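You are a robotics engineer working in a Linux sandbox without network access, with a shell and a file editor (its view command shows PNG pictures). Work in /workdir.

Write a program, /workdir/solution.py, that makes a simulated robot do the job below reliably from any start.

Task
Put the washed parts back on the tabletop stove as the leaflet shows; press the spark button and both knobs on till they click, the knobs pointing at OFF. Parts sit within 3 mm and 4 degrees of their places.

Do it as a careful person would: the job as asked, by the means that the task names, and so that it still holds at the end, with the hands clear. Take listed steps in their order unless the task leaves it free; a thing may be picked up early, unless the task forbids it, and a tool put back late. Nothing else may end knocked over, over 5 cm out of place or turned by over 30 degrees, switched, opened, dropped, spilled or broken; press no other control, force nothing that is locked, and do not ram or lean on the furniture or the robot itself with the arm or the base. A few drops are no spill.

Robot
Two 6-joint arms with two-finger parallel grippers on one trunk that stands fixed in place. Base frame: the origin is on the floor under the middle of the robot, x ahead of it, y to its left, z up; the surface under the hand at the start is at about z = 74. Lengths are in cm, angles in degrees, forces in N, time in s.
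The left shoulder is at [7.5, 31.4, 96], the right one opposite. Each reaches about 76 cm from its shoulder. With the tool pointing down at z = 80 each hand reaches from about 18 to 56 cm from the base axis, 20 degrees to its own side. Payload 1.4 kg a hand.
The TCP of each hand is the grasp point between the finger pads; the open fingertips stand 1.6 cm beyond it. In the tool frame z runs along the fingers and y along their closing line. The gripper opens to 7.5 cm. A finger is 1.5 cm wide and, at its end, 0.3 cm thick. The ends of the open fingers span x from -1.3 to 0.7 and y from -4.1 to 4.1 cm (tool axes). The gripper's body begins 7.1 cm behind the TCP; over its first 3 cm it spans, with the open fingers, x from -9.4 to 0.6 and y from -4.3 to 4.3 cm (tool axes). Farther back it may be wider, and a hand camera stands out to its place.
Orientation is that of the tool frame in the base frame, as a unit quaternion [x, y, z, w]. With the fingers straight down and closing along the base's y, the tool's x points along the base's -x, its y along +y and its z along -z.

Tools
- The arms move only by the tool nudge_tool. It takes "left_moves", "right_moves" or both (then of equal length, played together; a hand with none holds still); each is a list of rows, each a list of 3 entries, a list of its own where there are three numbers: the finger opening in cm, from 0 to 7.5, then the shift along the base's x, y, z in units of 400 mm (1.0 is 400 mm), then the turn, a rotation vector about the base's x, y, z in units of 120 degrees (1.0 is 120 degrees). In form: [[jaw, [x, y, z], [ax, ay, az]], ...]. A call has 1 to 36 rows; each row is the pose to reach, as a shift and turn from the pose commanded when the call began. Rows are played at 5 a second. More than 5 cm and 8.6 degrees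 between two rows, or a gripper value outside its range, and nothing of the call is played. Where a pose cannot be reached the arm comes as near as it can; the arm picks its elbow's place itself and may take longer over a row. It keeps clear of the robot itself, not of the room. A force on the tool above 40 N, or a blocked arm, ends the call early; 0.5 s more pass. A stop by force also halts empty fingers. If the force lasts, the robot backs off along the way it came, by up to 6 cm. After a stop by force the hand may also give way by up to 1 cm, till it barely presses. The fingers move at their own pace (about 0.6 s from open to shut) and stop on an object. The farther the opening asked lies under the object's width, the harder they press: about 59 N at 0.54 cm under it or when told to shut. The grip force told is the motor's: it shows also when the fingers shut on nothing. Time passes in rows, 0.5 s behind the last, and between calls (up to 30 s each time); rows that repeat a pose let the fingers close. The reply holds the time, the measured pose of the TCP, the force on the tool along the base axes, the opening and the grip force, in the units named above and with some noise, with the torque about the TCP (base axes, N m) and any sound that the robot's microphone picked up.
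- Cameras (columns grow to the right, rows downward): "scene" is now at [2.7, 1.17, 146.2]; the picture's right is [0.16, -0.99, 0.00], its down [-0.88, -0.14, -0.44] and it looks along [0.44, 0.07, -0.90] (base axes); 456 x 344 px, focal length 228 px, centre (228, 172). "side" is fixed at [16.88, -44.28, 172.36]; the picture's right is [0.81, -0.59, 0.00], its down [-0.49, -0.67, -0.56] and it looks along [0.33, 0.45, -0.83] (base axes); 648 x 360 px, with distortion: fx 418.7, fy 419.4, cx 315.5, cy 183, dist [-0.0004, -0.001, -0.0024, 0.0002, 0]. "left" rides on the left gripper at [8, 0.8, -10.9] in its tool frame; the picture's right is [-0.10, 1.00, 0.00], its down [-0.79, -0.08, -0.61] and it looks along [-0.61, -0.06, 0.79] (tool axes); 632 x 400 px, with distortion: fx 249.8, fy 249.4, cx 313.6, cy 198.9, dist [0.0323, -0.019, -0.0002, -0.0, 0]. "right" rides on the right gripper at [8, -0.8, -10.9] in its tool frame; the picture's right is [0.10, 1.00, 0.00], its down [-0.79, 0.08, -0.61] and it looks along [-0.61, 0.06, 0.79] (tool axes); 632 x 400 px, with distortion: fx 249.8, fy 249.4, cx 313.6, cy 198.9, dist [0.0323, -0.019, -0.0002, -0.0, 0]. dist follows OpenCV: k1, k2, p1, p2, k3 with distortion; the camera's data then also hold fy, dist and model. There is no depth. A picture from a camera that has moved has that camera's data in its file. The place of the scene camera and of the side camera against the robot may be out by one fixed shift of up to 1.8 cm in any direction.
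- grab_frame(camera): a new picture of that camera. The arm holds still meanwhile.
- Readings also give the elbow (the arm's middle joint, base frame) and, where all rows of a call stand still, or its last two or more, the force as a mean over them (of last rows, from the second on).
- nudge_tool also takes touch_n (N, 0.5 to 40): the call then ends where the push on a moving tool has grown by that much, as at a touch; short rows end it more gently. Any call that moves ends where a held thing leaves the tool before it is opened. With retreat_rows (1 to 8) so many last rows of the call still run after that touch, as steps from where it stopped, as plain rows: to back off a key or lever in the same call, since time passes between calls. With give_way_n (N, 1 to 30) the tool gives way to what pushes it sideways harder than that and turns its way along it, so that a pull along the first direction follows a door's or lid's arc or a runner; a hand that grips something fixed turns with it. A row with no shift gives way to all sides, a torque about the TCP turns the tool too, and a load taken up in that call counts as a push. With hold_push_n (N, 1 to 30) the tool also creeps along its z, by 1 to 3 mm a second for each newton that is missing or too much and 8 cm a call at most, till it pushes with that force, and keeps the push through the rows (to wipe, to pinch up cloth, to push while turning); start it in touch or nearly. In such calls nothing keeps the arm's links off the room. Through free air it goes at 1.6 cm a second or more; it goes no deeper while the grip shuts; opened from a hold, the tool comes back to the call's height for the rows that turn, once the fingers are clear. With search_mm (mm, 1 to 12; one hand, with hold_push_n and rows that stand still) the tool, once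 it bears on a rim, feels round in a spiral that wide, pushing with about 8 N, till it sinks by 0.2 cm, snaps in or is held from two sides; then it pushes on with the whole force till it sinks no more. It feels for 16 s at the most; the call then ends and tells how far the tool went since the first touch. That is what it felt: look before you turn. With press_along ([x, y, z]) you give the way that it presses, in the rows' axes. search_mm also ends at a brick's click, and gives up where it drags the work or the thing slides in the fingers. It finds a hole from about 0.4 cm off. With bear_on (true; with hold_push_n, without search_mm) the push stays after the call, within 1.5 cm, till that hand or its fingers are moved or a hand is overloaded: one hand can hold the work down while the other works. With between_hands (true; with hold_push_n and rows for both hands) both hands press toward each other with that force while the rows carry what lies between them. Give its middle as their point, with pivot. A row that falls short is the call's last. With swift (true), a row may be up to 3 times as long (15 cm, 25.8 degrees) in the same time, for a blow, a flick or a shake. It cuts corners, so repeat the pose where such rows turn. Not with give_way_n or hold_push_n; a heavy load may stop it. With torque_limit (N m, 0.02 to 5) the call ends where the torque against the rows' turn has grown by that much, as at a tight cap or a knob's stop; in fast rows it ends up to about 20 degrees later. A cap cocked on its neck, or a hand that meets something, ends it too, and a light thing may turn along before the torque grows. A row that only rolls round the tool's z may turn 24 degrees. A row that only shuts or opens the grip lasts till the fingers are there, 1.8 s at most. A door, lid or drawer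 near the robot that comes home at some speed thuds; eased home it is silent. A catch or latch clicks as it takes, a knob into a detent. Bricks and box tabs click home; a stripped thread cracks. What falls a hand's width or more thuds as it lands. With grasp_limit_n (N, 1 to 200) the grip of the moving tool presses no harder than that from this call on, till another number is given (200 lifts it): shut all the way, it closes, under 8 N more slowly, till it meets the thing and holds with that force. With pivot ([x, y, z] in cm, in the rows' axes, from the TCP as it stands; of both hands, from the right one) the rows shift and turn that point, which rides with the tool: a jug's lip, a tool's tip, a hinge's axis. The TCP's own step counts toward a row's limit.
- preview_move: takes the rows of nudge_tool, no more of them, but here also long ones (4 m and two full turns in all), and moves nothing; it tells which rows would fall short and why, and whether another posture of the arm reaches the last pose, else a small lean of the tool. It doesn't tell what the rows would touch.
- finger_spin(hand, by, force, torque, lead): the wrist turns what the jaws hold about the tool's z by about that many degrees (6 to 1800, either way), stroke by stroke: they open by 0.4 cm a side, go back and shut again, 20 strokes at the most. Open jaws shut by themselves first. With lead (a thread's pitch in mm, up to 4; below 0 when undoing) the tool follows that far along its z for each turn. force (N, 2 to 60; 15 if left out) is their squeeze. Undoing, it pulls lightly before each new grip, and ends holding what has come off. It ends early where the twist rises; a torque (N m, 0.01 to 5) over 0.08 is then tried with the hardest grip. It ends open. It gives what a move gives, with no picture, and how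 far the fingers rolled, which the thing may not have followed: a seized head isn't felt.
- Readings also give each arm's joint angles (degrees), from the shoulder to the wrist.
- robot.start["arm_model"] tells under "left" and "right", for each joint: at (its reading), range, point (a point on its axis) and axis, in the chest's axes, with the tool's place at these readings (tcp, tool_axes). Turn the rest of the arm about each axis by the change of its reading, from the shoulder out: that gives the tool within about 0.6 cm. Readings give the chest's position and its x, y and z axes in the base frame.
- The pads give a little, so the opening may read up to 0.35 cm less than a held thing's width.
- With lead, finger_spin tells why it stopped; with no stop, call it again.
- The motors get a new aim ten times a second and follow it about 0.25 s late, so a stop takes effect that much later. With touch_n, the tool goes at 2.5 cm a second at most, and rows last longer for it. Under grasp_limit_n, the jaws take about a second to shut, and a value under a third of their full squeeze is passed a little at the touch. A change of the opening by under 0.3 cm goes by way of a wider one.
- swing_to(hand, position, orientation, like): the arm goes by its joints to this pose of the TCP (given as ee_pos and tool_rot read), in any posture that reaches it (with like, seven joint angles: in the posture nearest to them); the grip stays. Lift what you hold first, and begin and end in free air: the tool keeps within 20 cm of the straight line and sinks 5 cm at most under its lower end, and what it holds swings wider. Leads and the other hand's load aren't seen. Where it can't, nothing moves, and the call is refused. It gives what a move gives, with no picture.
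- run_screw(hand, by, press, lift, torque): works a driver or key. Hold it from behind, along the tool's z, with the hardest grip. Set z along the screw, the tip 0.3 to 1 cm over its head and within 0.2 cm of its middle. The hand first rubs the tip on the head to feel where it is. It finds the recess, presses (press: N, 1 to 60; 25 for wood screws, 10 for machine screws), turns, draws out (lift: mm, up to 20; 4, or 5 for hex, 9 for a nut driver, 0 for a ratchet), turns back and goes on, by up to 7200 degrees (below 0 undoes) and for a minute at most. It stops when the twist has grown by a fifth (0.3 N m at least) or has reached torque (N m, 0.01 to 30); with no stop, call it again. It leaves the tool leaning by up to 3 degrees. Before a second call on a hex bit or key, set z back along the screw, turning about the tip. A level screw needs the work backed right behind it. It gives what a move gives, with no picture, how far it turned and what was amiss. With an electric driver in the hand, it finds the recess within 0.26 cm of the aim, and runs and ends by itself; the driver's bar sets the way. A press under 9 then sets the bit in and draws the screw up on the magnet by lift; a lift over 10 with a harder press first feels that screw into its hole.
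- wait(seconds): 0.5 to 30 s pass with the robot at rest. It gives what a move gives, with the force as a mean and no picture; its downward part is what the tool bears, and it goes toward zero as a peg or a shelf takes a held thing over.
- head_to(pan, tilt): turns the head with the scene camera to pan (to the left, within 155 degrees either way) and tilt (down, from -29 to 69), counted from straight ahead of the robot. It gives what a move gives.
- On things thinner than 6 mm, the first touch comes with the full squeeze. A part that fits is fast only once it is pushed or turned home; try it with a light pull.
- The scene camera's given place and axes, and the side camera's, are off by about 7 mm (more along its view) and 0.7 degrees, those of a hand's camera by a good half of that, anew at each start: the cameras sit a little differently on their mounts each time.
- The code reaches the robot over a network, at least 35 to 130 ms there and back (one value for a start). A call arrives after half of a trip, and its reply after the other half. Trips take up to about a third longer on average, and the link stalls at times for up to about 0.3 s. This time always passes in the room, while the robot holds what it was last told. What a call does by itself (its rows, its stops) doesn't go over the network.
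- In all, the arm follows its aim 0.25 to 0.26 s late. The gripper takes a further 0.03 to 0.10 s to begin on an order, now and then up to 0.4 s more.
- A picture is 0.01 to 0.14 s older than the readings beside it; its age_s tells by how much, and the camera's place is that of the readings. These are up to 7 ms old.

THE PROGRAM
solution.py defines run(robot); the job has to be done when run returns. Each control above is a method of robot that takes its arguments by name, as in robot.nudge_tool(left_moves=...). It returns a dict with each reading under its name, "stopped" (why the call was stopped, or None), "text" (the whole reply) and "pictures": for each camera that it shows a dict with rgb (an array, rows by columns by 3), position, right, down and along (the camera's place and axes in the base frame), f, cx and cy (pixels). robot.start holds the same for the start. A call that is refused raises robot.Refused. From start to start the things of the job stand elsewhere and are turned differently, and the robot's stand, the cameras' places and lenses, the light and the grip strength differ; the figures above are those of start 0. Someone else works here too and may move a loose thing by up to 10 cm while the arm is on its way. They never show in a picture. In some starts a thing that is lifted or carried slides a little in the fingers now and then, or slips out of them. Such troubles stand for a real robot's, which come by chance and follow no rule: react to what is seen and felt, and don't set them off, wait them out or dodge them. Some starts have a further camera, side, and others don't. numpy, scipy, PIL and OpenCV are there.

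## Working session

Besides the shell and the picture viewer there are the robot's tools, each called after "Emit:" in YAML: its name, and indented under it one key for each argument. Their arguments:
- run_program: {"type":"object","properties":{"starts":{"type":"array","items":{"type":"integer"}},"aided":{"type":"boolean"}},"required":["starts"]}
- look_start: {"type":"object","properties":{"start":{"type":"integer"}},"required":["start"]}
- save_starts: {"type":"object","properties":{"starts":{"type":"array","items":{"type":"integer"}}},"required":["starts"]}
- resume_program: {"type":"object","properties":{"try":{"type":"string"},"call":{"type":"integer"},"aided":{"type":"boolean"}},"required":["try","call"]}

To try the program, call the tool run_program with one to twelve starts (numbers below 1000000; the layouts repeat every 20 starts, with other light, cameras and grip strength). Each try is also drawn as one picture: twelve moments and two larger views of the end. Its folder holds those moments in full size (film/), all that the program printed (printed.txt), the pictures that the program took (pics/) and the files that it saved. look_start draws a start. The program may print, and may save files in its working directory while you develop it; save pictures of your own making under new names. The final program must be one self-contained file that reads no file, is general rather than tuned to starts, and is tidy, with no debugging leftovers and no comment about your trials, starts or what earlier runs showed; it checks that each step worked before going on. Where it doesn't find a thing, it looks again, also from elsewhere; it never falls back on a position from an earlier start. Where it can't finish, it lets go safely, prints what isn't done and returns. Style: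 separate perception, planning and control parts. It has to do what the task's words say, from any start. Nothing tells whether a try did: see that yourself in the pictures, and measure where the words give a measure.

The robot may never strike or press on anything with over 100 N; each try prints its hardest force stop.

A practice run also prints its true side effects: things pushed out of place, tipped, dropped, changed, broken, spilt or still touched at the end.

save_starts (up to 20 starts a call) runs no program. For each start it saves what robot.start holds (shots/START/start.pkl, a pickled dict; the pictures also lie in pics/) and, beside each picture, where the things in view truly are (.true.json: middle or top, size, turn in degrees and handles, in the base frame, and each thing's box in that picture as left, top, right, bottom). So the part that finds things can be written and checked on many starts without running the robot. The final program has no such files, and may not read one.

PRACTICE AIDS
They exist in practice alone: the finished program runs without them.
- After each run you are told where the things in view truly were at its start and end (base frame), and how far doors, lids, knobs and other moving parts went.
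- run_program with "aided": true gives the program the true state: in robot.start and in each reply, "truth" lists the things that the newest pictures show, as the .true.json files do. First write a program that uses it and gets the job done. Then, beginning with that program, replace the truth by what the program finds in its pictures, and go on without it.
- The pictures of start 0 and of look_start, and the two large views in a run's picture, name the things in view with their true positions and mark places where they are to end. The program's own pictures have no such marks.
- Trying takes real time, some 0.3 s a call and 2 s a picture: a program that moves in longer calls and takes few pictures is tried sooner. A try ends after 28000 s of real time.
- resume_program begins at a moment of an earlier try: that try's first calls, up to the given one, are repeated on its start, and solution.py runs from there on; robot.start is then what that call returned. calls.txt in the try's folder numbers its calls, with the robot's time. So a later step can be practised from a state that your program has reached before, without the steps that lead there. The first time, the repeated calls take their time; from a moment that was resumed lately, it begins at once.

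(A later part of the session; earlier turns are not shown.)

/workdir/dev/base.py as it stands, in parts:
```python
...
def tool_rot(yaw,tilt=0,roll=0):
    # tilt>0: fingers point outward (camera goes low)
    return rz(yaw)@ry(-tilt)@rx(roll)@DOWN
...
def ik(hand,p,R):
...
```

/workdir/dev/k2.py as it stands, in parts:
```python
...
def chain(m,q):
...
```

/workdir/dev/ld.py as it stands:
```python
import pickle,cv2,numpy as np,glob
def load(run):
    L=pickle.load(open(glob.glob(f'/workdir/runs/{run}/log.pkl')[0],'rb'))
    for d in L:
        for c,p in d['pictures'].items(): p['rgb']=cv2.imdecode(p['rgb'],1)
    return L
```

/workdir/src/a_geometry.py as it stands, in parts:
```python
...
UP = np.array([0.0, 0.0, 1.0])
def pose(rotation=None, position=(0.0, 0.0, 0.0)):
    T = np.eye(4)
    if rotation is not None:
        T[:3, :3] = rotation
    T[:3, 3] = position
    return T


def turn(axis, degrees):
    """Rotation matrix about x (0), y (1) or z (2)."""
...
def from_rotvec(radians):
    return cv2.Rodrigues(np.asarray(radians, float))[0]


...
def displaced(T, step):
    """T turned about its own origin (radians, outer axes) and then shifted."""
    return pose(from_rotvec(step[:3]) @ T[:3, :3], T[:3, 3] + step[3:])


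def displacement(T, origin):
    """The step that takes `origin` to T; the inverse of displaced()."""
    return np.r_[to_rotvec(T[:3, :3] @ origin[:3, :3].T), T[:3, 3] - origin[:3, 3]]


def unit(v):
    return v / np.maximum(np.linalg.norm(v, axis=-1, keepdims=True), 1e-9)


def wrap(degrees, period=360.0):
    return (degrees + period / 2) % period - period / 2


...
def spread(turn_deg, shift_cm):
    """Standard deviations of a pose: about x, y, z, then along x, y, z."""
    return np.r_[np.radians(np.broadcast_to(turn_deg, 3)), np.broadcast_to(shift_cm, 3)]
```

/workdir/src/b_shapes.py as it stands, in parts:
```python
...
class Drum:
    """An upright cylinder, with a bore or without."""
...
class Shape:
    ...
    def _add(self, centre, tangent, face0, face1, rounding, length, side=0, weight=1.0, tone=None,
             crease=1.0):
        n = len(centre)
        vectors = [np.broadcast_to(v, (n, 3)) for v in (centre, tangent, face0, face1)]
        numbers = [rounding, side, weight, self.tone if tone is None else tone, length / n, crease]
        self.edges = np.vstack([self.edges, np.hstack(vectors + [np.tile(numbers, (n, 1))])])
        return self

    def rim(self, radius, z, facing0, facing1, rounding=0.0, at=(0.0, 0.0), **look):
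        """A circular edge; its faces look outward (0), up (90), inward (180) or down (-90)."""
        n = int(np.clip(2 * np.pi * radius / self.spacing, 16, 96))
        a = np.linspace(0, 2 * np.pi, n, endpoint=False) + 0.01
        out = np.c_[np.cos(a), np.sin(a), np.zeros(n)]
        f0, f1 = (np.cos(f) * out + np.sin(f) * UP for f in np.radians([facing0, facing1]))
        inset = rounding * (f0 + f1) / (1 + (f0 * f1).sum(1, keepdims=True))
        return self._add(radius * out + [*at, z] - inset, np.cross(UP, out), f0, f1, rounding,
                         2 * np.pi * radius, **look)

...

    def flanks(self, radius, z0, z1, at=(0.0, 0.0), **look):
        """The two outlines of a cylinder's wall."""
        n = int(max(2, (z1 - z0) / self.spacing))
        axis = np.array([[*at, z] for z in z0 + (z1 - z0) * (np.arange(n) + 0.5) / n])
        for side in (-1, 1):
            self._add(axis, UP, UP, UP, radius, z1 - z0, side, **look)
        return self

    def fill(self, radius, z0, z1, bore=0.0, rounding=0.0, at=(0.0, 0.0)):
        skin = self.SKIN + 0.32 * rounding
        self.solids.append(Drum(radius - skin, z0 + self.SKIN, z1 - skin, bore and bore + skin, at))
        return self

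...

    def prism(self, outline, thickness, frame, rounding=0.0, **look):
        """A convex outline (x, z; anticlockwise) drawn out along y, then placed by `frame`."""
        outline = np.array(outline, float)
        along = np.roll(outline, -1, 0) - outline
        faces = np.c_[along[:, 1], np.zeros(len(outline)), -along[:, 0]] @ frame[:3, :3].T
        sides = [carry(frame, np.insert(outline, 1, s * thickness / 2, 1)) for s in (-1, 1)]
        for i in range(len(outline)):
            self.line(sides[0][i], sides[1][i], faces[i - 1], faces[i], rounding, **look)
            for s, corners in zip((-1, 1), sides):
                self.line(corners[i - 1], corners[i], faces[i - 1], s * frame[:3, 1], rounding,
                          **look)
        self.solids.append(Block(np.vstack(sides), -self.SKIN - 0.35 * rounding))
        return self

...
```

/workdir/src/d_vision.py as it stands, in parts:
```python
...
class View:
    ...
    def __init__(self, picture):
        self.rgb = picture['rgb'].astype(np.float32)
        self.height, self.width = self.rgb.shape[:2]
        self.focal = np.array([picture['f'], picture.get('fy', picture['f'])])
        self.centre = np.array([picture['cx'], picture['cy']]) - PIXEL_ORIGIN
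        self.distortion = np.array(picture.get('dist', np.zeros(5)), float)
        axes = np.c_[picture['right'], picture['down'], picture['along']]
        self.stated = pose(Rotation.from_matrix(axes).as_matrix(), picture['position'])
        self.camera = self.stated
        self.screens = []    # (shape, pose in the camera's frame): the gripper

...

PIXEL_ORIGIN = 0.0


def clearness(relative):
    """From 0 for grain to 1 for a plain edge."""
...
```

View /workdir/v/a.png

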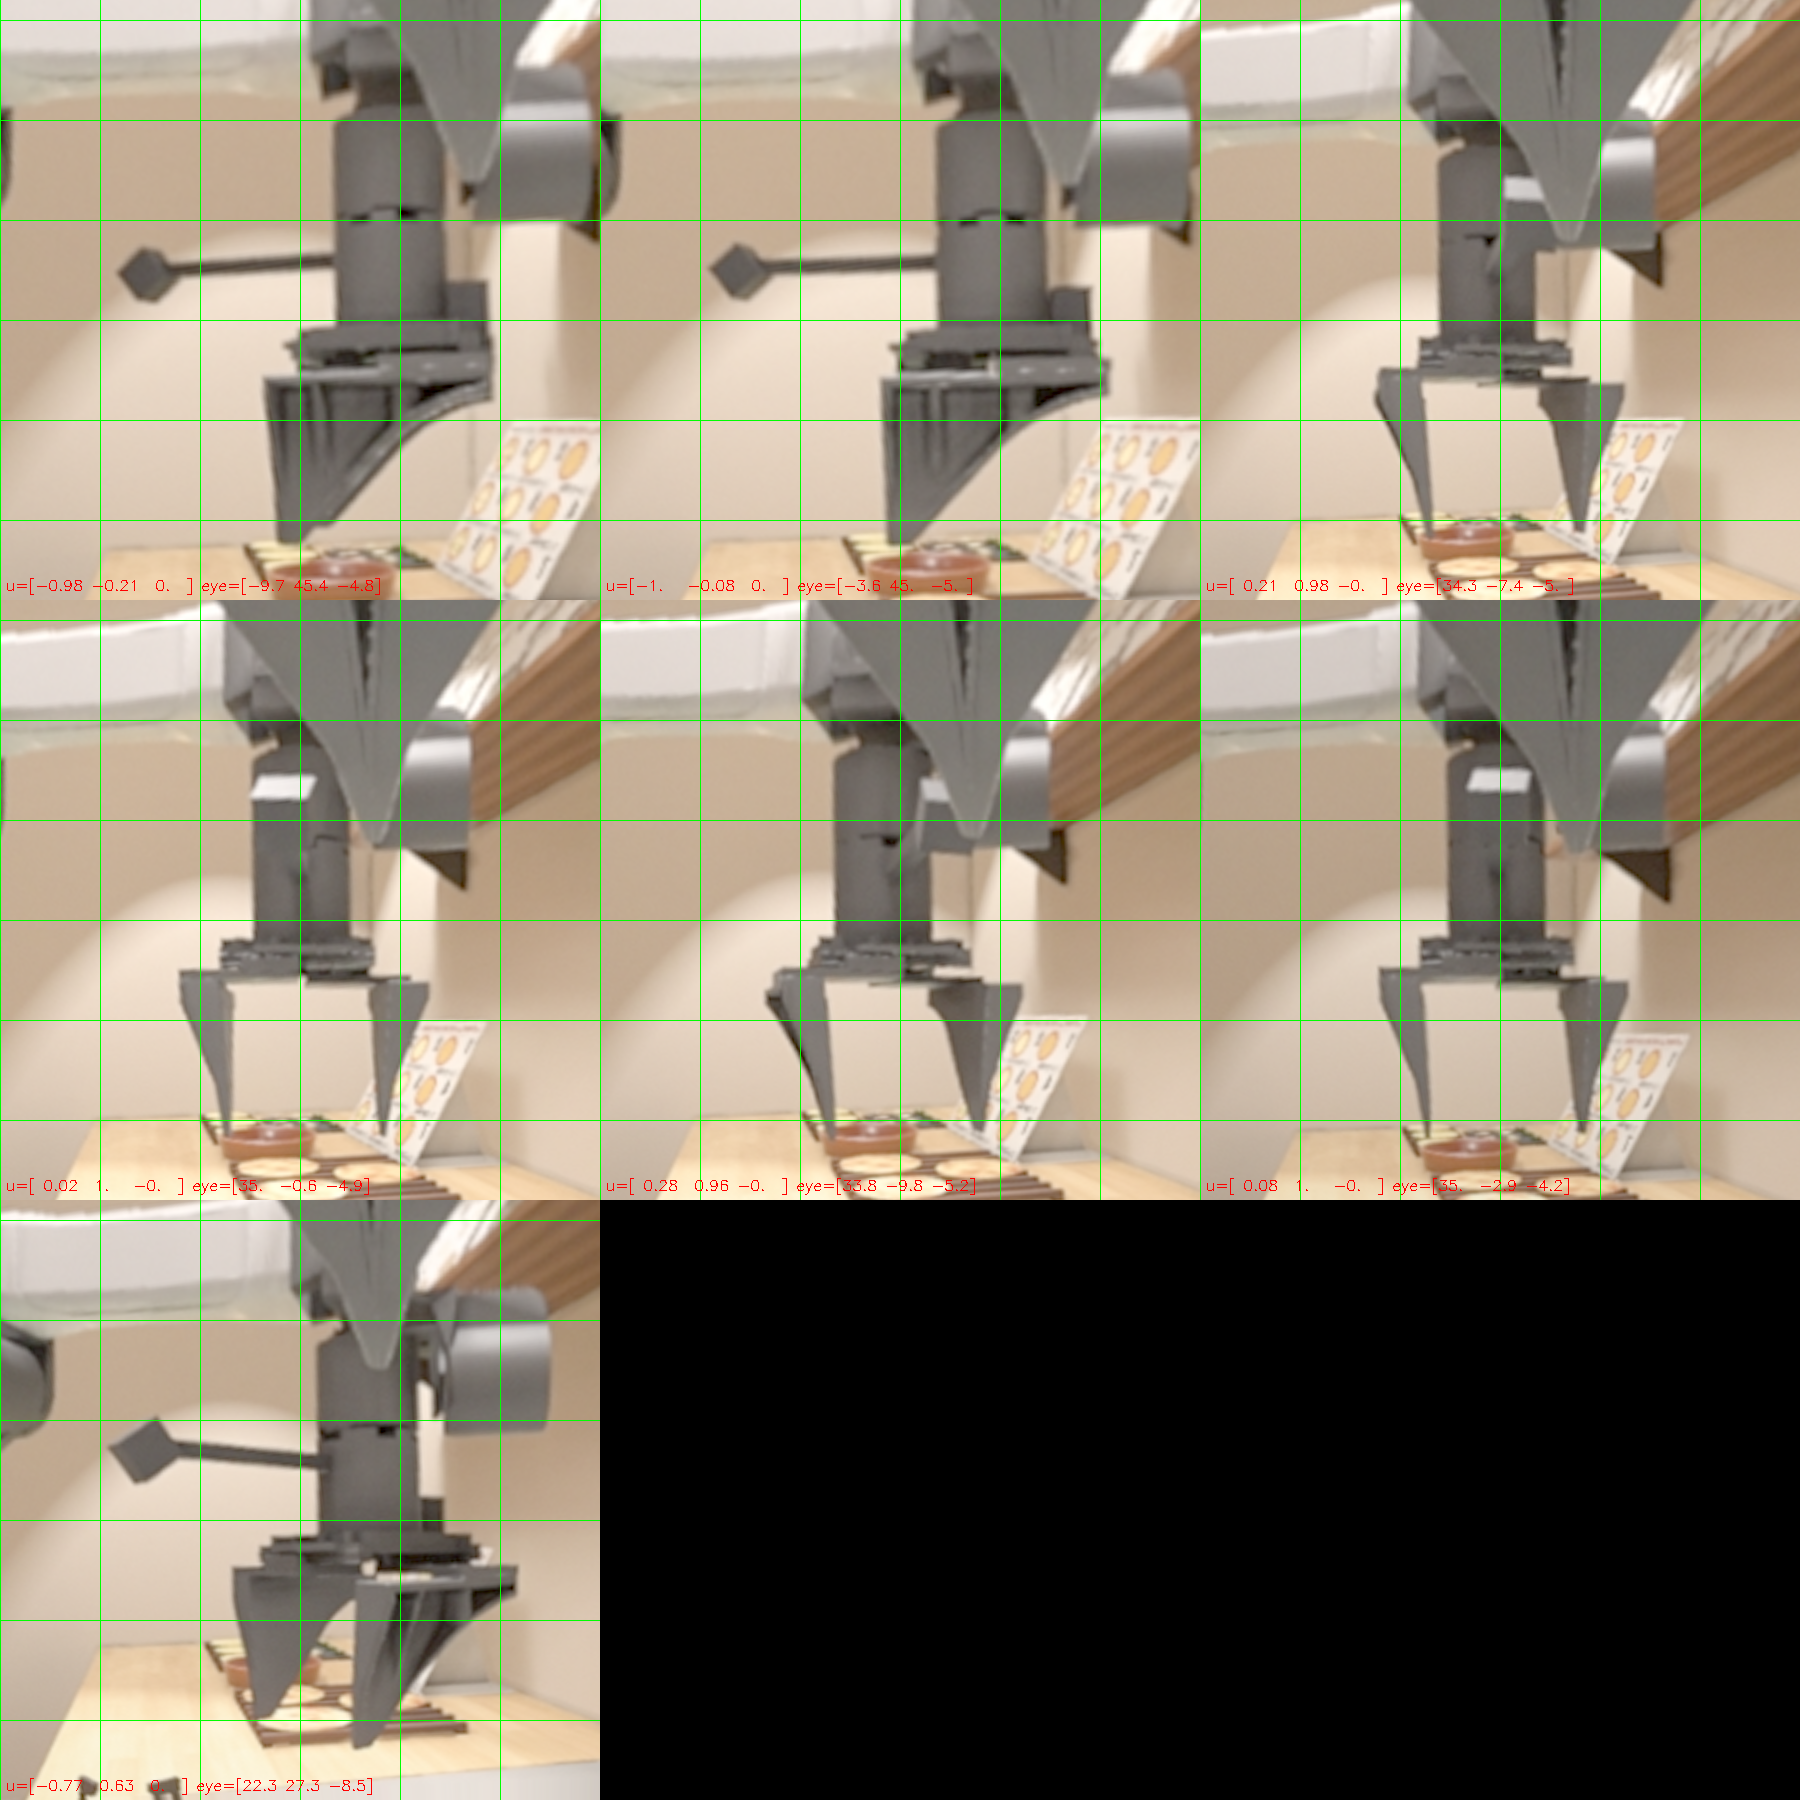

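```bash
cd /workdir && head -22 runs/004_start14/printed.txt; python3 - <<'EOF'
import sys; sys.path.insert(0,'/workdir/dev')
from ld import *
L=load('004_start14')
for k in (8,10,12,14,16,18,20):
    print(k,L[k]['kw'].get('rv'),L[k].get('right_joint angles'),L[k]['text'][-700:] if k in(8,10,12) else L[k]['stopped']);print()
EOF
```

```text
go left [ 25  48 100] err [-0.19  0.09  0.05] [0.1 0.2 0. ] None []
go right [ 25 -48 100] err [ 0.01  0.1  -0.1 ] [-0.3 -0.1  0.1] None []
go left [ 38  22 104] err [ 0.11 -0.01 -0.08] [-0.  0.  0.] None []
go left [ 42  14 106] err [ 0.06 -0.09  0.12] [0. 0. 0.] None []
not reachable right [45, -20, 97] (array([14.93428919, 43.27251849, 47.17579434, 89.55168718, 90.        ,
       -5.06571081]), np.float64(2.178159019746573))
go right [ 45 -20  97] err [-0.43 -0.72  0.03] [ 0.3 -0.3 -0.5] None []
not reachable right [46, -8, 97] (None, np.float64(-2.513180425253438))
go right [46 -8 97] err [ -1.35 -11.7   -0.05] [ 0.4 -0.4 -0.3] None []
not reachable right [46, -8, 97] (array([ 23.66010227,  57.99212437,  19.82025121, 102.18762442,
        90.        ,  68.66010227]), np.float64(0.07212042941810637))
go right [46 -8 97] err [ -1.37 -10.44  -0.25] [ 0.1 -0.8 57.4] None []
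go right [46 -8 97] err [-0.01  0.   -0.06] [0.  0.  0.3] None []
not reachable right [46, -8, 97] (None, np.float64(-1.8643357631973743))
go right [46 -8 97] err [-0.08  0.05  0.  ] [   0.9    0.  -143.7] None []
not reachable right [46, -8, 97] (array([ 34.17290525,  52.53119238,  30.39827785,  97.07052977,
        90.        , -75.82709475]), np.float64(0.542878267850412))
go right [46 -8 97] err [-0.13 -0.08 -0.22] [ -0.3  -0.2 156.1] None []
not reachable right [46, -8, 105] (None, np.float64(-6.645325834682652))
go right [ 46  -8 105] err [-0.18 -0.04 -7.39] [   1.1   -0.2 -102.7] None []
not reachable right [46, -8, 90] (array([28.03852632, 62.92505982, 27.04244384, 90.03249634, 90.        ,
        8.03852632]), np.float64(0.34618526062883603))
8 [ -0.15008121   0.58580526 -64.69668133] [16.2, 42.3, 0.0, 49.4, 87.6, 89.7, 3.8] , 0.0, 112.9, 18.9, 30.3, -34.1]
left_elbow: [6.27, 30.0, 122.5]
right_ee_pos: [44.63, -18.44, 96.75]
right_tool_rot: [-0.108, 0.994, 0.003, 0.006]
right_wrist_force: [3.0, 1.1, 1.2]
right_torque: [0.01, 0.01, 0.01]
right_grip_width: 7.48
right_grip_force: 0.1
right_joint angles: [16.2, 42.3, 0.0, 49.4, 87.6, 89.7, 3.8]
right_elbow: [24.92, -24.44, 115.53]
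right hand out of reach, approached as far as the arm can: row 2 (row 2: joint 4 at its end (1 is at the shoulder); short by 1.4 cm and 7.0 degrees)
right joints allow a turn about the tool's z of: [110.0, -120.0]
chest position: [-0.01, 0.01, 96.0]
chest axes: [[1.0, 0.0, 0.0], [0.0, 1.0, 0.0], [0.0, 0.0, 1.0]]
head pan, tilt: [4.8, 60.2]

10 [   0.27876648    0.83629945 -102.40022108] [23.8, 39.9, 0.0, 53.1, 87.0, 90.0, 113.5] 3, -0.336, 0.481]
left_wrist_force: [-0.6, 0.9, 0.6]
left_torque: [0.0, 0.0, 0.02]
left_grip_width: 0.0
left_grip_force: 34.3
left_joint angles: [4.6, -3.8, 0.0, 112.9, 18.9, 30.3, -34.1]
left_elbow: [6.27, 30.0, 122.5]
right_ee_pos: [45.99, -8.0, 96.94]
right_tool_rot: [0.705, 0.709, 0.0, 0.0]
right_wrist_force: [2.0, 0.9, 0.2]
right_torque: [-0.02, 0.02, -0.01]
right_grip_width: 7.48
right_grip_force: 0.0
right_joint angles: [23.8, 39.9, 0.0, 53.1, 87.0, 90.0, 113.5]
right_elbow: [23.14, -22.42, 116.33]
right joints allow a turn about the tool's z of: [0.0, -10.0]
chest position: [-0.01, 0.01, 96.0]
chest axes: [[1.0, 0.0, 0.0], [0.0, 1.0, 0.0], [0.0, 0.0, 1.0]]
head pan, tilt: [4.8, 60.2]

12 [  0.           0.         154.67583804] [23.5, 41.5, 0.0, 50.3, 87.5, 90.0, 102.2] -3.8, 0.0, 112.9, 18.9, 30.3, -34.1]
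left_elbow: [6.27, 30.0, 122.5]
right_ee_pos: [45.92, -7.95, 97.0]
right_tool_rot: [0.634, 0.773, 0.005, 0.003]
right_wrist_force: [1.3, 1.4, 0.2]
right_torque: [0.01, 0.01, -0.03]
right_grip_width: 7.48
right_grip_force: 0.2
right_joint angles: [23.5, 41.5, 0.0, 50.3, 87.5, 90.0, 102.2]
right_elbow: [23.93, -22.16, 115.73]
right hand out of reach, approached as far as the arm can: row 2 (row 2: joint 4 at its end (1 is at the shoulder); short by 0.2 cm and 4.0 degrees)
right joints allow a turn about the tool's z of: [10.0, 0.0]
chest position: [-0.01, 0.01, 96.0]
chest axes: [[1.0, 0.0, 0.0], [0.0, 1.0, 0.0], [0.0, 0.0, 1.0]]
head pan, tilt: [4.8, 60.2]

14 [   0.91501136    0.40808304 -171.28130451] [23.9, 38.2, 0.0, 56.4, 85.3, 90.0, 117.8] None

16 [-2.91107510e-01  8.65896050e-02  1.13888242e+02] [23.5, 40.2, 0.0, 51.1, 87.8, 90.0, 106.2] None

18 [ -1.1040191    0.20573507 102.70307421] [24.4, 52.6, 0.0, 39.0, 87.7, 89.8, 51.7] None

20 None None None
```

```bash
cd /workdir && python3 - <<'EOF'
import re
s=open('src/b_shapes.py').read()
a=s.index("    def fill(self"); b=s.index("    def prism(self")
s=s[:a]+'''    def lathe(self, profile, at=(0.0, 0.0), **look):
        """A turned body. Its section runs anticlockwise through (radius, z, weight as a crease)."""
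        r, z, crease = np.array(profile, float).T
        r_next, z_next = np.roll(r, -1), np.roll(z, -1)
        facing = np.degrees(np.arctan2(r - r_next, z_next - z))
        for i in np.flatnonzero(r):
            self.rim(r[i], z[i], facing[i - 1], facing[i], at, crease=crease[i], **look)
            if abs(facing[i]) < 12 and z_next[i] - z[i] > 0.4:
                self.flanks((r[i] + r_next[i]) / 2, z[i], z_next[i], at, **look)
        levels = np.unique(z)
        for z0, z1 in zip(levels, levels[1:]):
            outer, inner = (np.flatnonzero((a <= z0) & (b >= z1))[0] for a, b in ((z, z_next), (z_next, z)))
            radius = np.interp([z0, z1], [z[outer], z_next[outer]], [r[outer], r_next[outer]]).min()
            bore = np.interp([z0, z1], [z_next[inner], z[inner]], [r_next[inner], r[inner]]).max()
            if radius - bore > 2 * self.SKIN:
                self.solids.append(Drum(radius - self.SKIN, z0 + self.SKIN, z1 - self.SKIN,
                                        bore and bore + self.SKIN, at))
        return self

'''+s[b:]
s=s.replace('''    def rim(self, radius, z, facing0, facing1, rounding=0.0, at=(0.0, 0.0), **look):''','''    def rim(self, radius, z, facing0, facing1, at, **look):''')
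s=s.replace('''        inset = rounding * (f0 + f1) / (1 + (f0 * f1).sum(1, keepdims=True))
        return self._add(radius * out + [*at, z] - inset, np.cross(UP, out), f0, f1, rounding,
                         2 * np.pi * radius, **look)''','''        return self._add(radius * out + [*at, z], np.cross(UP, out), f0, f1, 0.0, 2 * np.pi * radius, **look)''')
s=s.replace("def flanks(self, radius, z0, z1, at=(0.0, 0.0), **look):","def flanks(self, radius, z0, z1, at, **look):")
open('src/b_shapes.py','w').write(s)
s=open('src/d_vision.py').read()
s=s.replace(" - PIXEL_ORIGIN","").replace("PIXEL_ORIGIN = 0.0\n\n\n","")
open('src/d_vision.py','w').write(s)
EOF
cat > src/c2_arm.py <<'EOF'
# ======================================================================================
# Model of an arm: its kinematics, and how far the hand truly is from its readings
# ======================================================================================

HANDS = ('left', 'right')
SHOULDER = {'left': np.array([6.0, 30.0, 96.0]), 'right': np.array([6.0, -30.0, 96.0])}
UPPER_ARM, FOREARM, FOREARM_BEND = 26.4, np.hypot(6.0, 24.5), np.arctan2(6.0, 24.5)
WRIST = np.array([-4.4, 0.0, -16.63])    # in the tool's frame
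JOINT_RANGE = np.array([[-148, 148], [-88, 118], [2, 175], [-88, 88], [2, 178], [-118, 118]])
CAMERA_MOUNT = {
    'left': pose(from_rotvec(np.radians([-28.46, -31.37, 91.76])), (8.0, 0.78, -11.06)),
    'right': pose(from_rotvec(np.radians([-30.57, -27.73, 81.07])), (8.05, -0.8, -10.81)),
}


def pointing(yaw, tilt=0.0):
    """Tool rotation: fingers down, camera behind them as seen along yaw, leaning on by tilt."""
    return turn(2, yaw) @ turn(1, 180.0 - tilt)


class Posture:
    """The joints that put the tool at a pose, or at each pose of an array."""

    def __init__(self, hand, T):
        x, z = T[..., :3, 0], T[..., :3, 2]
        wrist = T[..., :3, :3] @ WRIST + T[..., :3, 3]
        away = wrist - SHOULDER[hand]
        out = unit(away * [1, 1, 0])
        across = np.cross(UP, out)
        link = unit(z - dot(z, across)[..., None] * across)
        bend_axis = np.cross(across, link) * -1
        shoulder, knuckle = SHOULDER[hand] + 2.0 * out, wrist - 7.4 * link
        far, high = dot(knuckle - shoulder, out), (knuckle - shoulder)[..., 2]
        span = np.hypot(far, high)
        fold = np.arccos(np.clip((span ** 2 - UPPER_ARM ** 2 - FOREARM ** 2) / (2 * UPPER_ARM * FOREARM), -1, 1))
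        lift = np.arctan2(far, high) - np.arctan2(FOREARM * np.sin(fold), UPPER_ARM + FOREARM * np.cos(fold))
        pitch = np.arctan2(dot(link, out), link[..., 2]) % (2 * np.pi)
        elbow = shoulder + UPPER_ARM * (np.sin(lift)[..., None] * out + np.cos(lift)[..., None] * UP)
        self.out = out
        self.joints = np.degrees(np.stack([
            np.arctan2(out[..., 1], out[..., 0]), lift, fold + FOREARM_BEND,
            pitch - lift - fold - FOREARM_BEND, np.arccos(-dot(z, across)),
            np.arctan2(dot(x, np.cross(bend_axis, z)), -dot(x, bend_axis))], -1))
        self.slack = UPPER_ARM + FOREARM - span
        self.leeway = np.minimum(self.joints - JOINT_RANGE[:, 0], JOINT_RANGE[:, 1] - self.joints).min(-1)
        self.hinges = [(SHOULDER[hand], UP), (shoulder, across), (elbow, across), (knuckle, across),
                       (wrist, bend_axis), (wrist, z)]

    def possible(self, leeway=1.5, slack=0.1):
        return (self.leeway > leeway) & (self.slack > slack)


class ArmError:
    """A Kalman filter on what parts the true pose of a hand from its reading.

    Its state holds, six numbers each: the joints' zero errors, the place of the arm, the place
    of the tool on the wrist, the joints' play, their sag, and a rest that fades as the hand moves.
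    """

    REST = spread(0.12, 0.06)

    def __init__(self, hand):
        self.hand = hand
        self.state = np.r_[np.zeros(6), 0, -0.01, 0, 0, 0, 0, 0, 0.003, 0, 0.04, 0, -0.2,
                           -0.085, -0.025, 0, 0, -0.05, -0.01, 0, 0, 0, 0.06, 0.05, 0.07, np.zeros(6)]
        self.covariance = np.diag(np.r_[
            1.0, 1.0, 1.0, 3.0, 3.0, 3.0, spread((0.3, 0.2, 1.0), (1.0, 1.0, 0.4)), spread(0.15, 0.07),
            [0.03] * 6, 0, 0.005, 0.005, 0.04, 0.04, 0.04, self.REST] ** 2)
        self.play = np.zeros(6)
        self.reading = None

    def follow(self, reading):
        """Take note of the hand's newest reading."""
        if self.reading is not None:
            before, now = (Posture(self.hand, T).joints for T in (self.reading, reading))
            self.play = np.clip(self.play + (now - before) / 0.15, -1, 1)
            step = displacement(reading, self.reading)
            self.unsettle(np.linalg.norm(step[3:]) / 25 + np.linalg.norm(step[:3]))
        self.reading = reading

    def unsettle(self, amount):
        keep = np.r_[np.ones(30), np.full(6, np.exp(-amount))]
        self.state = self.state * keep
        self.covariance = self.covariance * np.outer(keep, keep)
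        self.covariance[30:, 30:] += np.diag((1 - keep[30:] ** 2) * self.REST ** 2)

    def design(self, T):
        """How each number of the state displaces a hand that reads T."""
        tcp, hinges = T[:3, 3], Posture(self.hand, T).hinges
        joints = np.radians([np.r_[axis, np.cross(axis, tcp - point)] for point, axis in hinges]).T
        weight_at = 0.6 * hinges[-1][0] + 0.4 * tcp
        moments = [np.cross(UP, weight_at - point) @ axis for point, axis in hinges]
        base = np.eye(6)
        base[3:, :3] = np.cross(np.eye(3), tcp - [40, 5, 80]).T
        return np.hstack([joints, base, np.kron(np.eye(2), T[:3, :3]), joints * self.play,
                          joints * moments, np.eye(6)])

    def true_pose(self):
        return displaced(self.reading, self.design(self.reading) @ self.state)

    def uncertainty(self):
        design = self.design(self.reading)
        return design @ self.covariance @ design.T

    def reading_for(self, T):
        reading = T
        for _ in range(3):
            reading = displaced(T, -self.design(reading) @ self.state)
        return reading

    def learn(self, found, information):
        """Take in a fit of the true pose that had true_pose() and uncertainty() as its prior."""
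        design, before = self.design(self.reading), self.uncertainty()
        gain = self.covariance @ design.T @ np.linalg.inv(before)
        after = np.linalg.inv(np.linalg.inv(before) + information)
        self.state = self.state + gain @ (displacement(found, self.reading) - design @ self.state)
        self.covariance = self.covariance - gain @ (before - after) @ gain.T
EOF
python3 - <<'EOF'
s=open('/workdir/src/a_geometry.py').read()
s=s.replace('''def wrap(''','''def dot(a, b):
    return (a * b).sum(-1)


def wrap(''')
open('/workdir/src/a_geometry.py','w').write(s)
EOF
cat > dev/t3.py <<'EOF'
exec(open('/workdir/dev/ba.py').read())
import base,k2
rng=np.random.default_rng(0)
for i in range(4):
    R=base.tool_rot(rng.uniform(-90,90),rng.uniform(-20,40),rng.uniform(-10,10)); p=np.array([40,10,82])+rng.normal(size=3)*3
    P=Posture('left',pose(R,p)); print(base.ik('left',p,R),P.joints,P.slack)
print(np.allclose(pointing(30,20),base.tool_rot(30,20)))
o=k2.O[10]; A,_=k2.chain(o['model'],o['q'])
for (a,b),(c,d) in zip(A,Posture('left',o['tool']).hinges): print(a,b,c,d)
print(o['q'],Posture('left',o['tool']).joints)
EOF
python3 dev/t3.py
```

```text
(array([-23.882,  37.788,  90.104,  47.69 ,  81.093, -49.185]), np.float64(11.03262175159373)) [-23.882  37.788  90.104  47.69   81.093 -49.185] 11.032621751593737
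(array([-39.628,  25.147, 111.096,  31.691, 110.652, -56.8  ]), np.float64(17.518837954393604)) [-39.628  25.147 111.096  31.691 110.652 -56.8  ] 17.518837954393597
(array([-20.47 ,  40.058,  95.777,  50.642,  72.587, -83.083]), np.float64(12.659910799781613)) [-20.47   40.058  95.777  50.642  72.587 -83.083] 12.659910799781606
(array([-27.07 ,  49.756,  67.469,  58.963,  79.847,   9.086]), np.float64(5.564016221054075)) [-27.07   49.756  67.469  58.963  79.847   9.086] 5.564016221054061
True
[ 6.   30.   91.91] [ 0.  0. -1.] [ 6. 30. 96.] [0. 0. 1.]
[ 7.762 29.054 96.   ] [0.473 0.881 0.   ] [ 7.762 29.054 96.   ] [ 0.473  0.881 -0.   ]
[ 19.147  22.951 119.018] [ 0.473  0.881 -0.   ] [ 19.116  22.956 119.041] [ 0.473  0.881 -0.   ]
[ 41.293  11.075 116.762] [ 0.473  0.881 -0.   ] [ 41.252  11.069 116.814] [ 0.473  0.881 -0.   ]
[ 45.83    8.645 110.147] [ 0.868 -0.466  0.17 ] [ 42.376  10.465 109.525] [ 0.868 -0.466  0.172]
[ 42.847  10.049 105.995] [-0.127  0.123  0.984] [ 42.376  10.465 109.525] [ 0.128 -0.125 -0.984]
[ 28.2  29.3   0.   79.6  61.3  87.2 -14.1] [-28.237  29.22   79.605  61.242  87.174  14.207]
```

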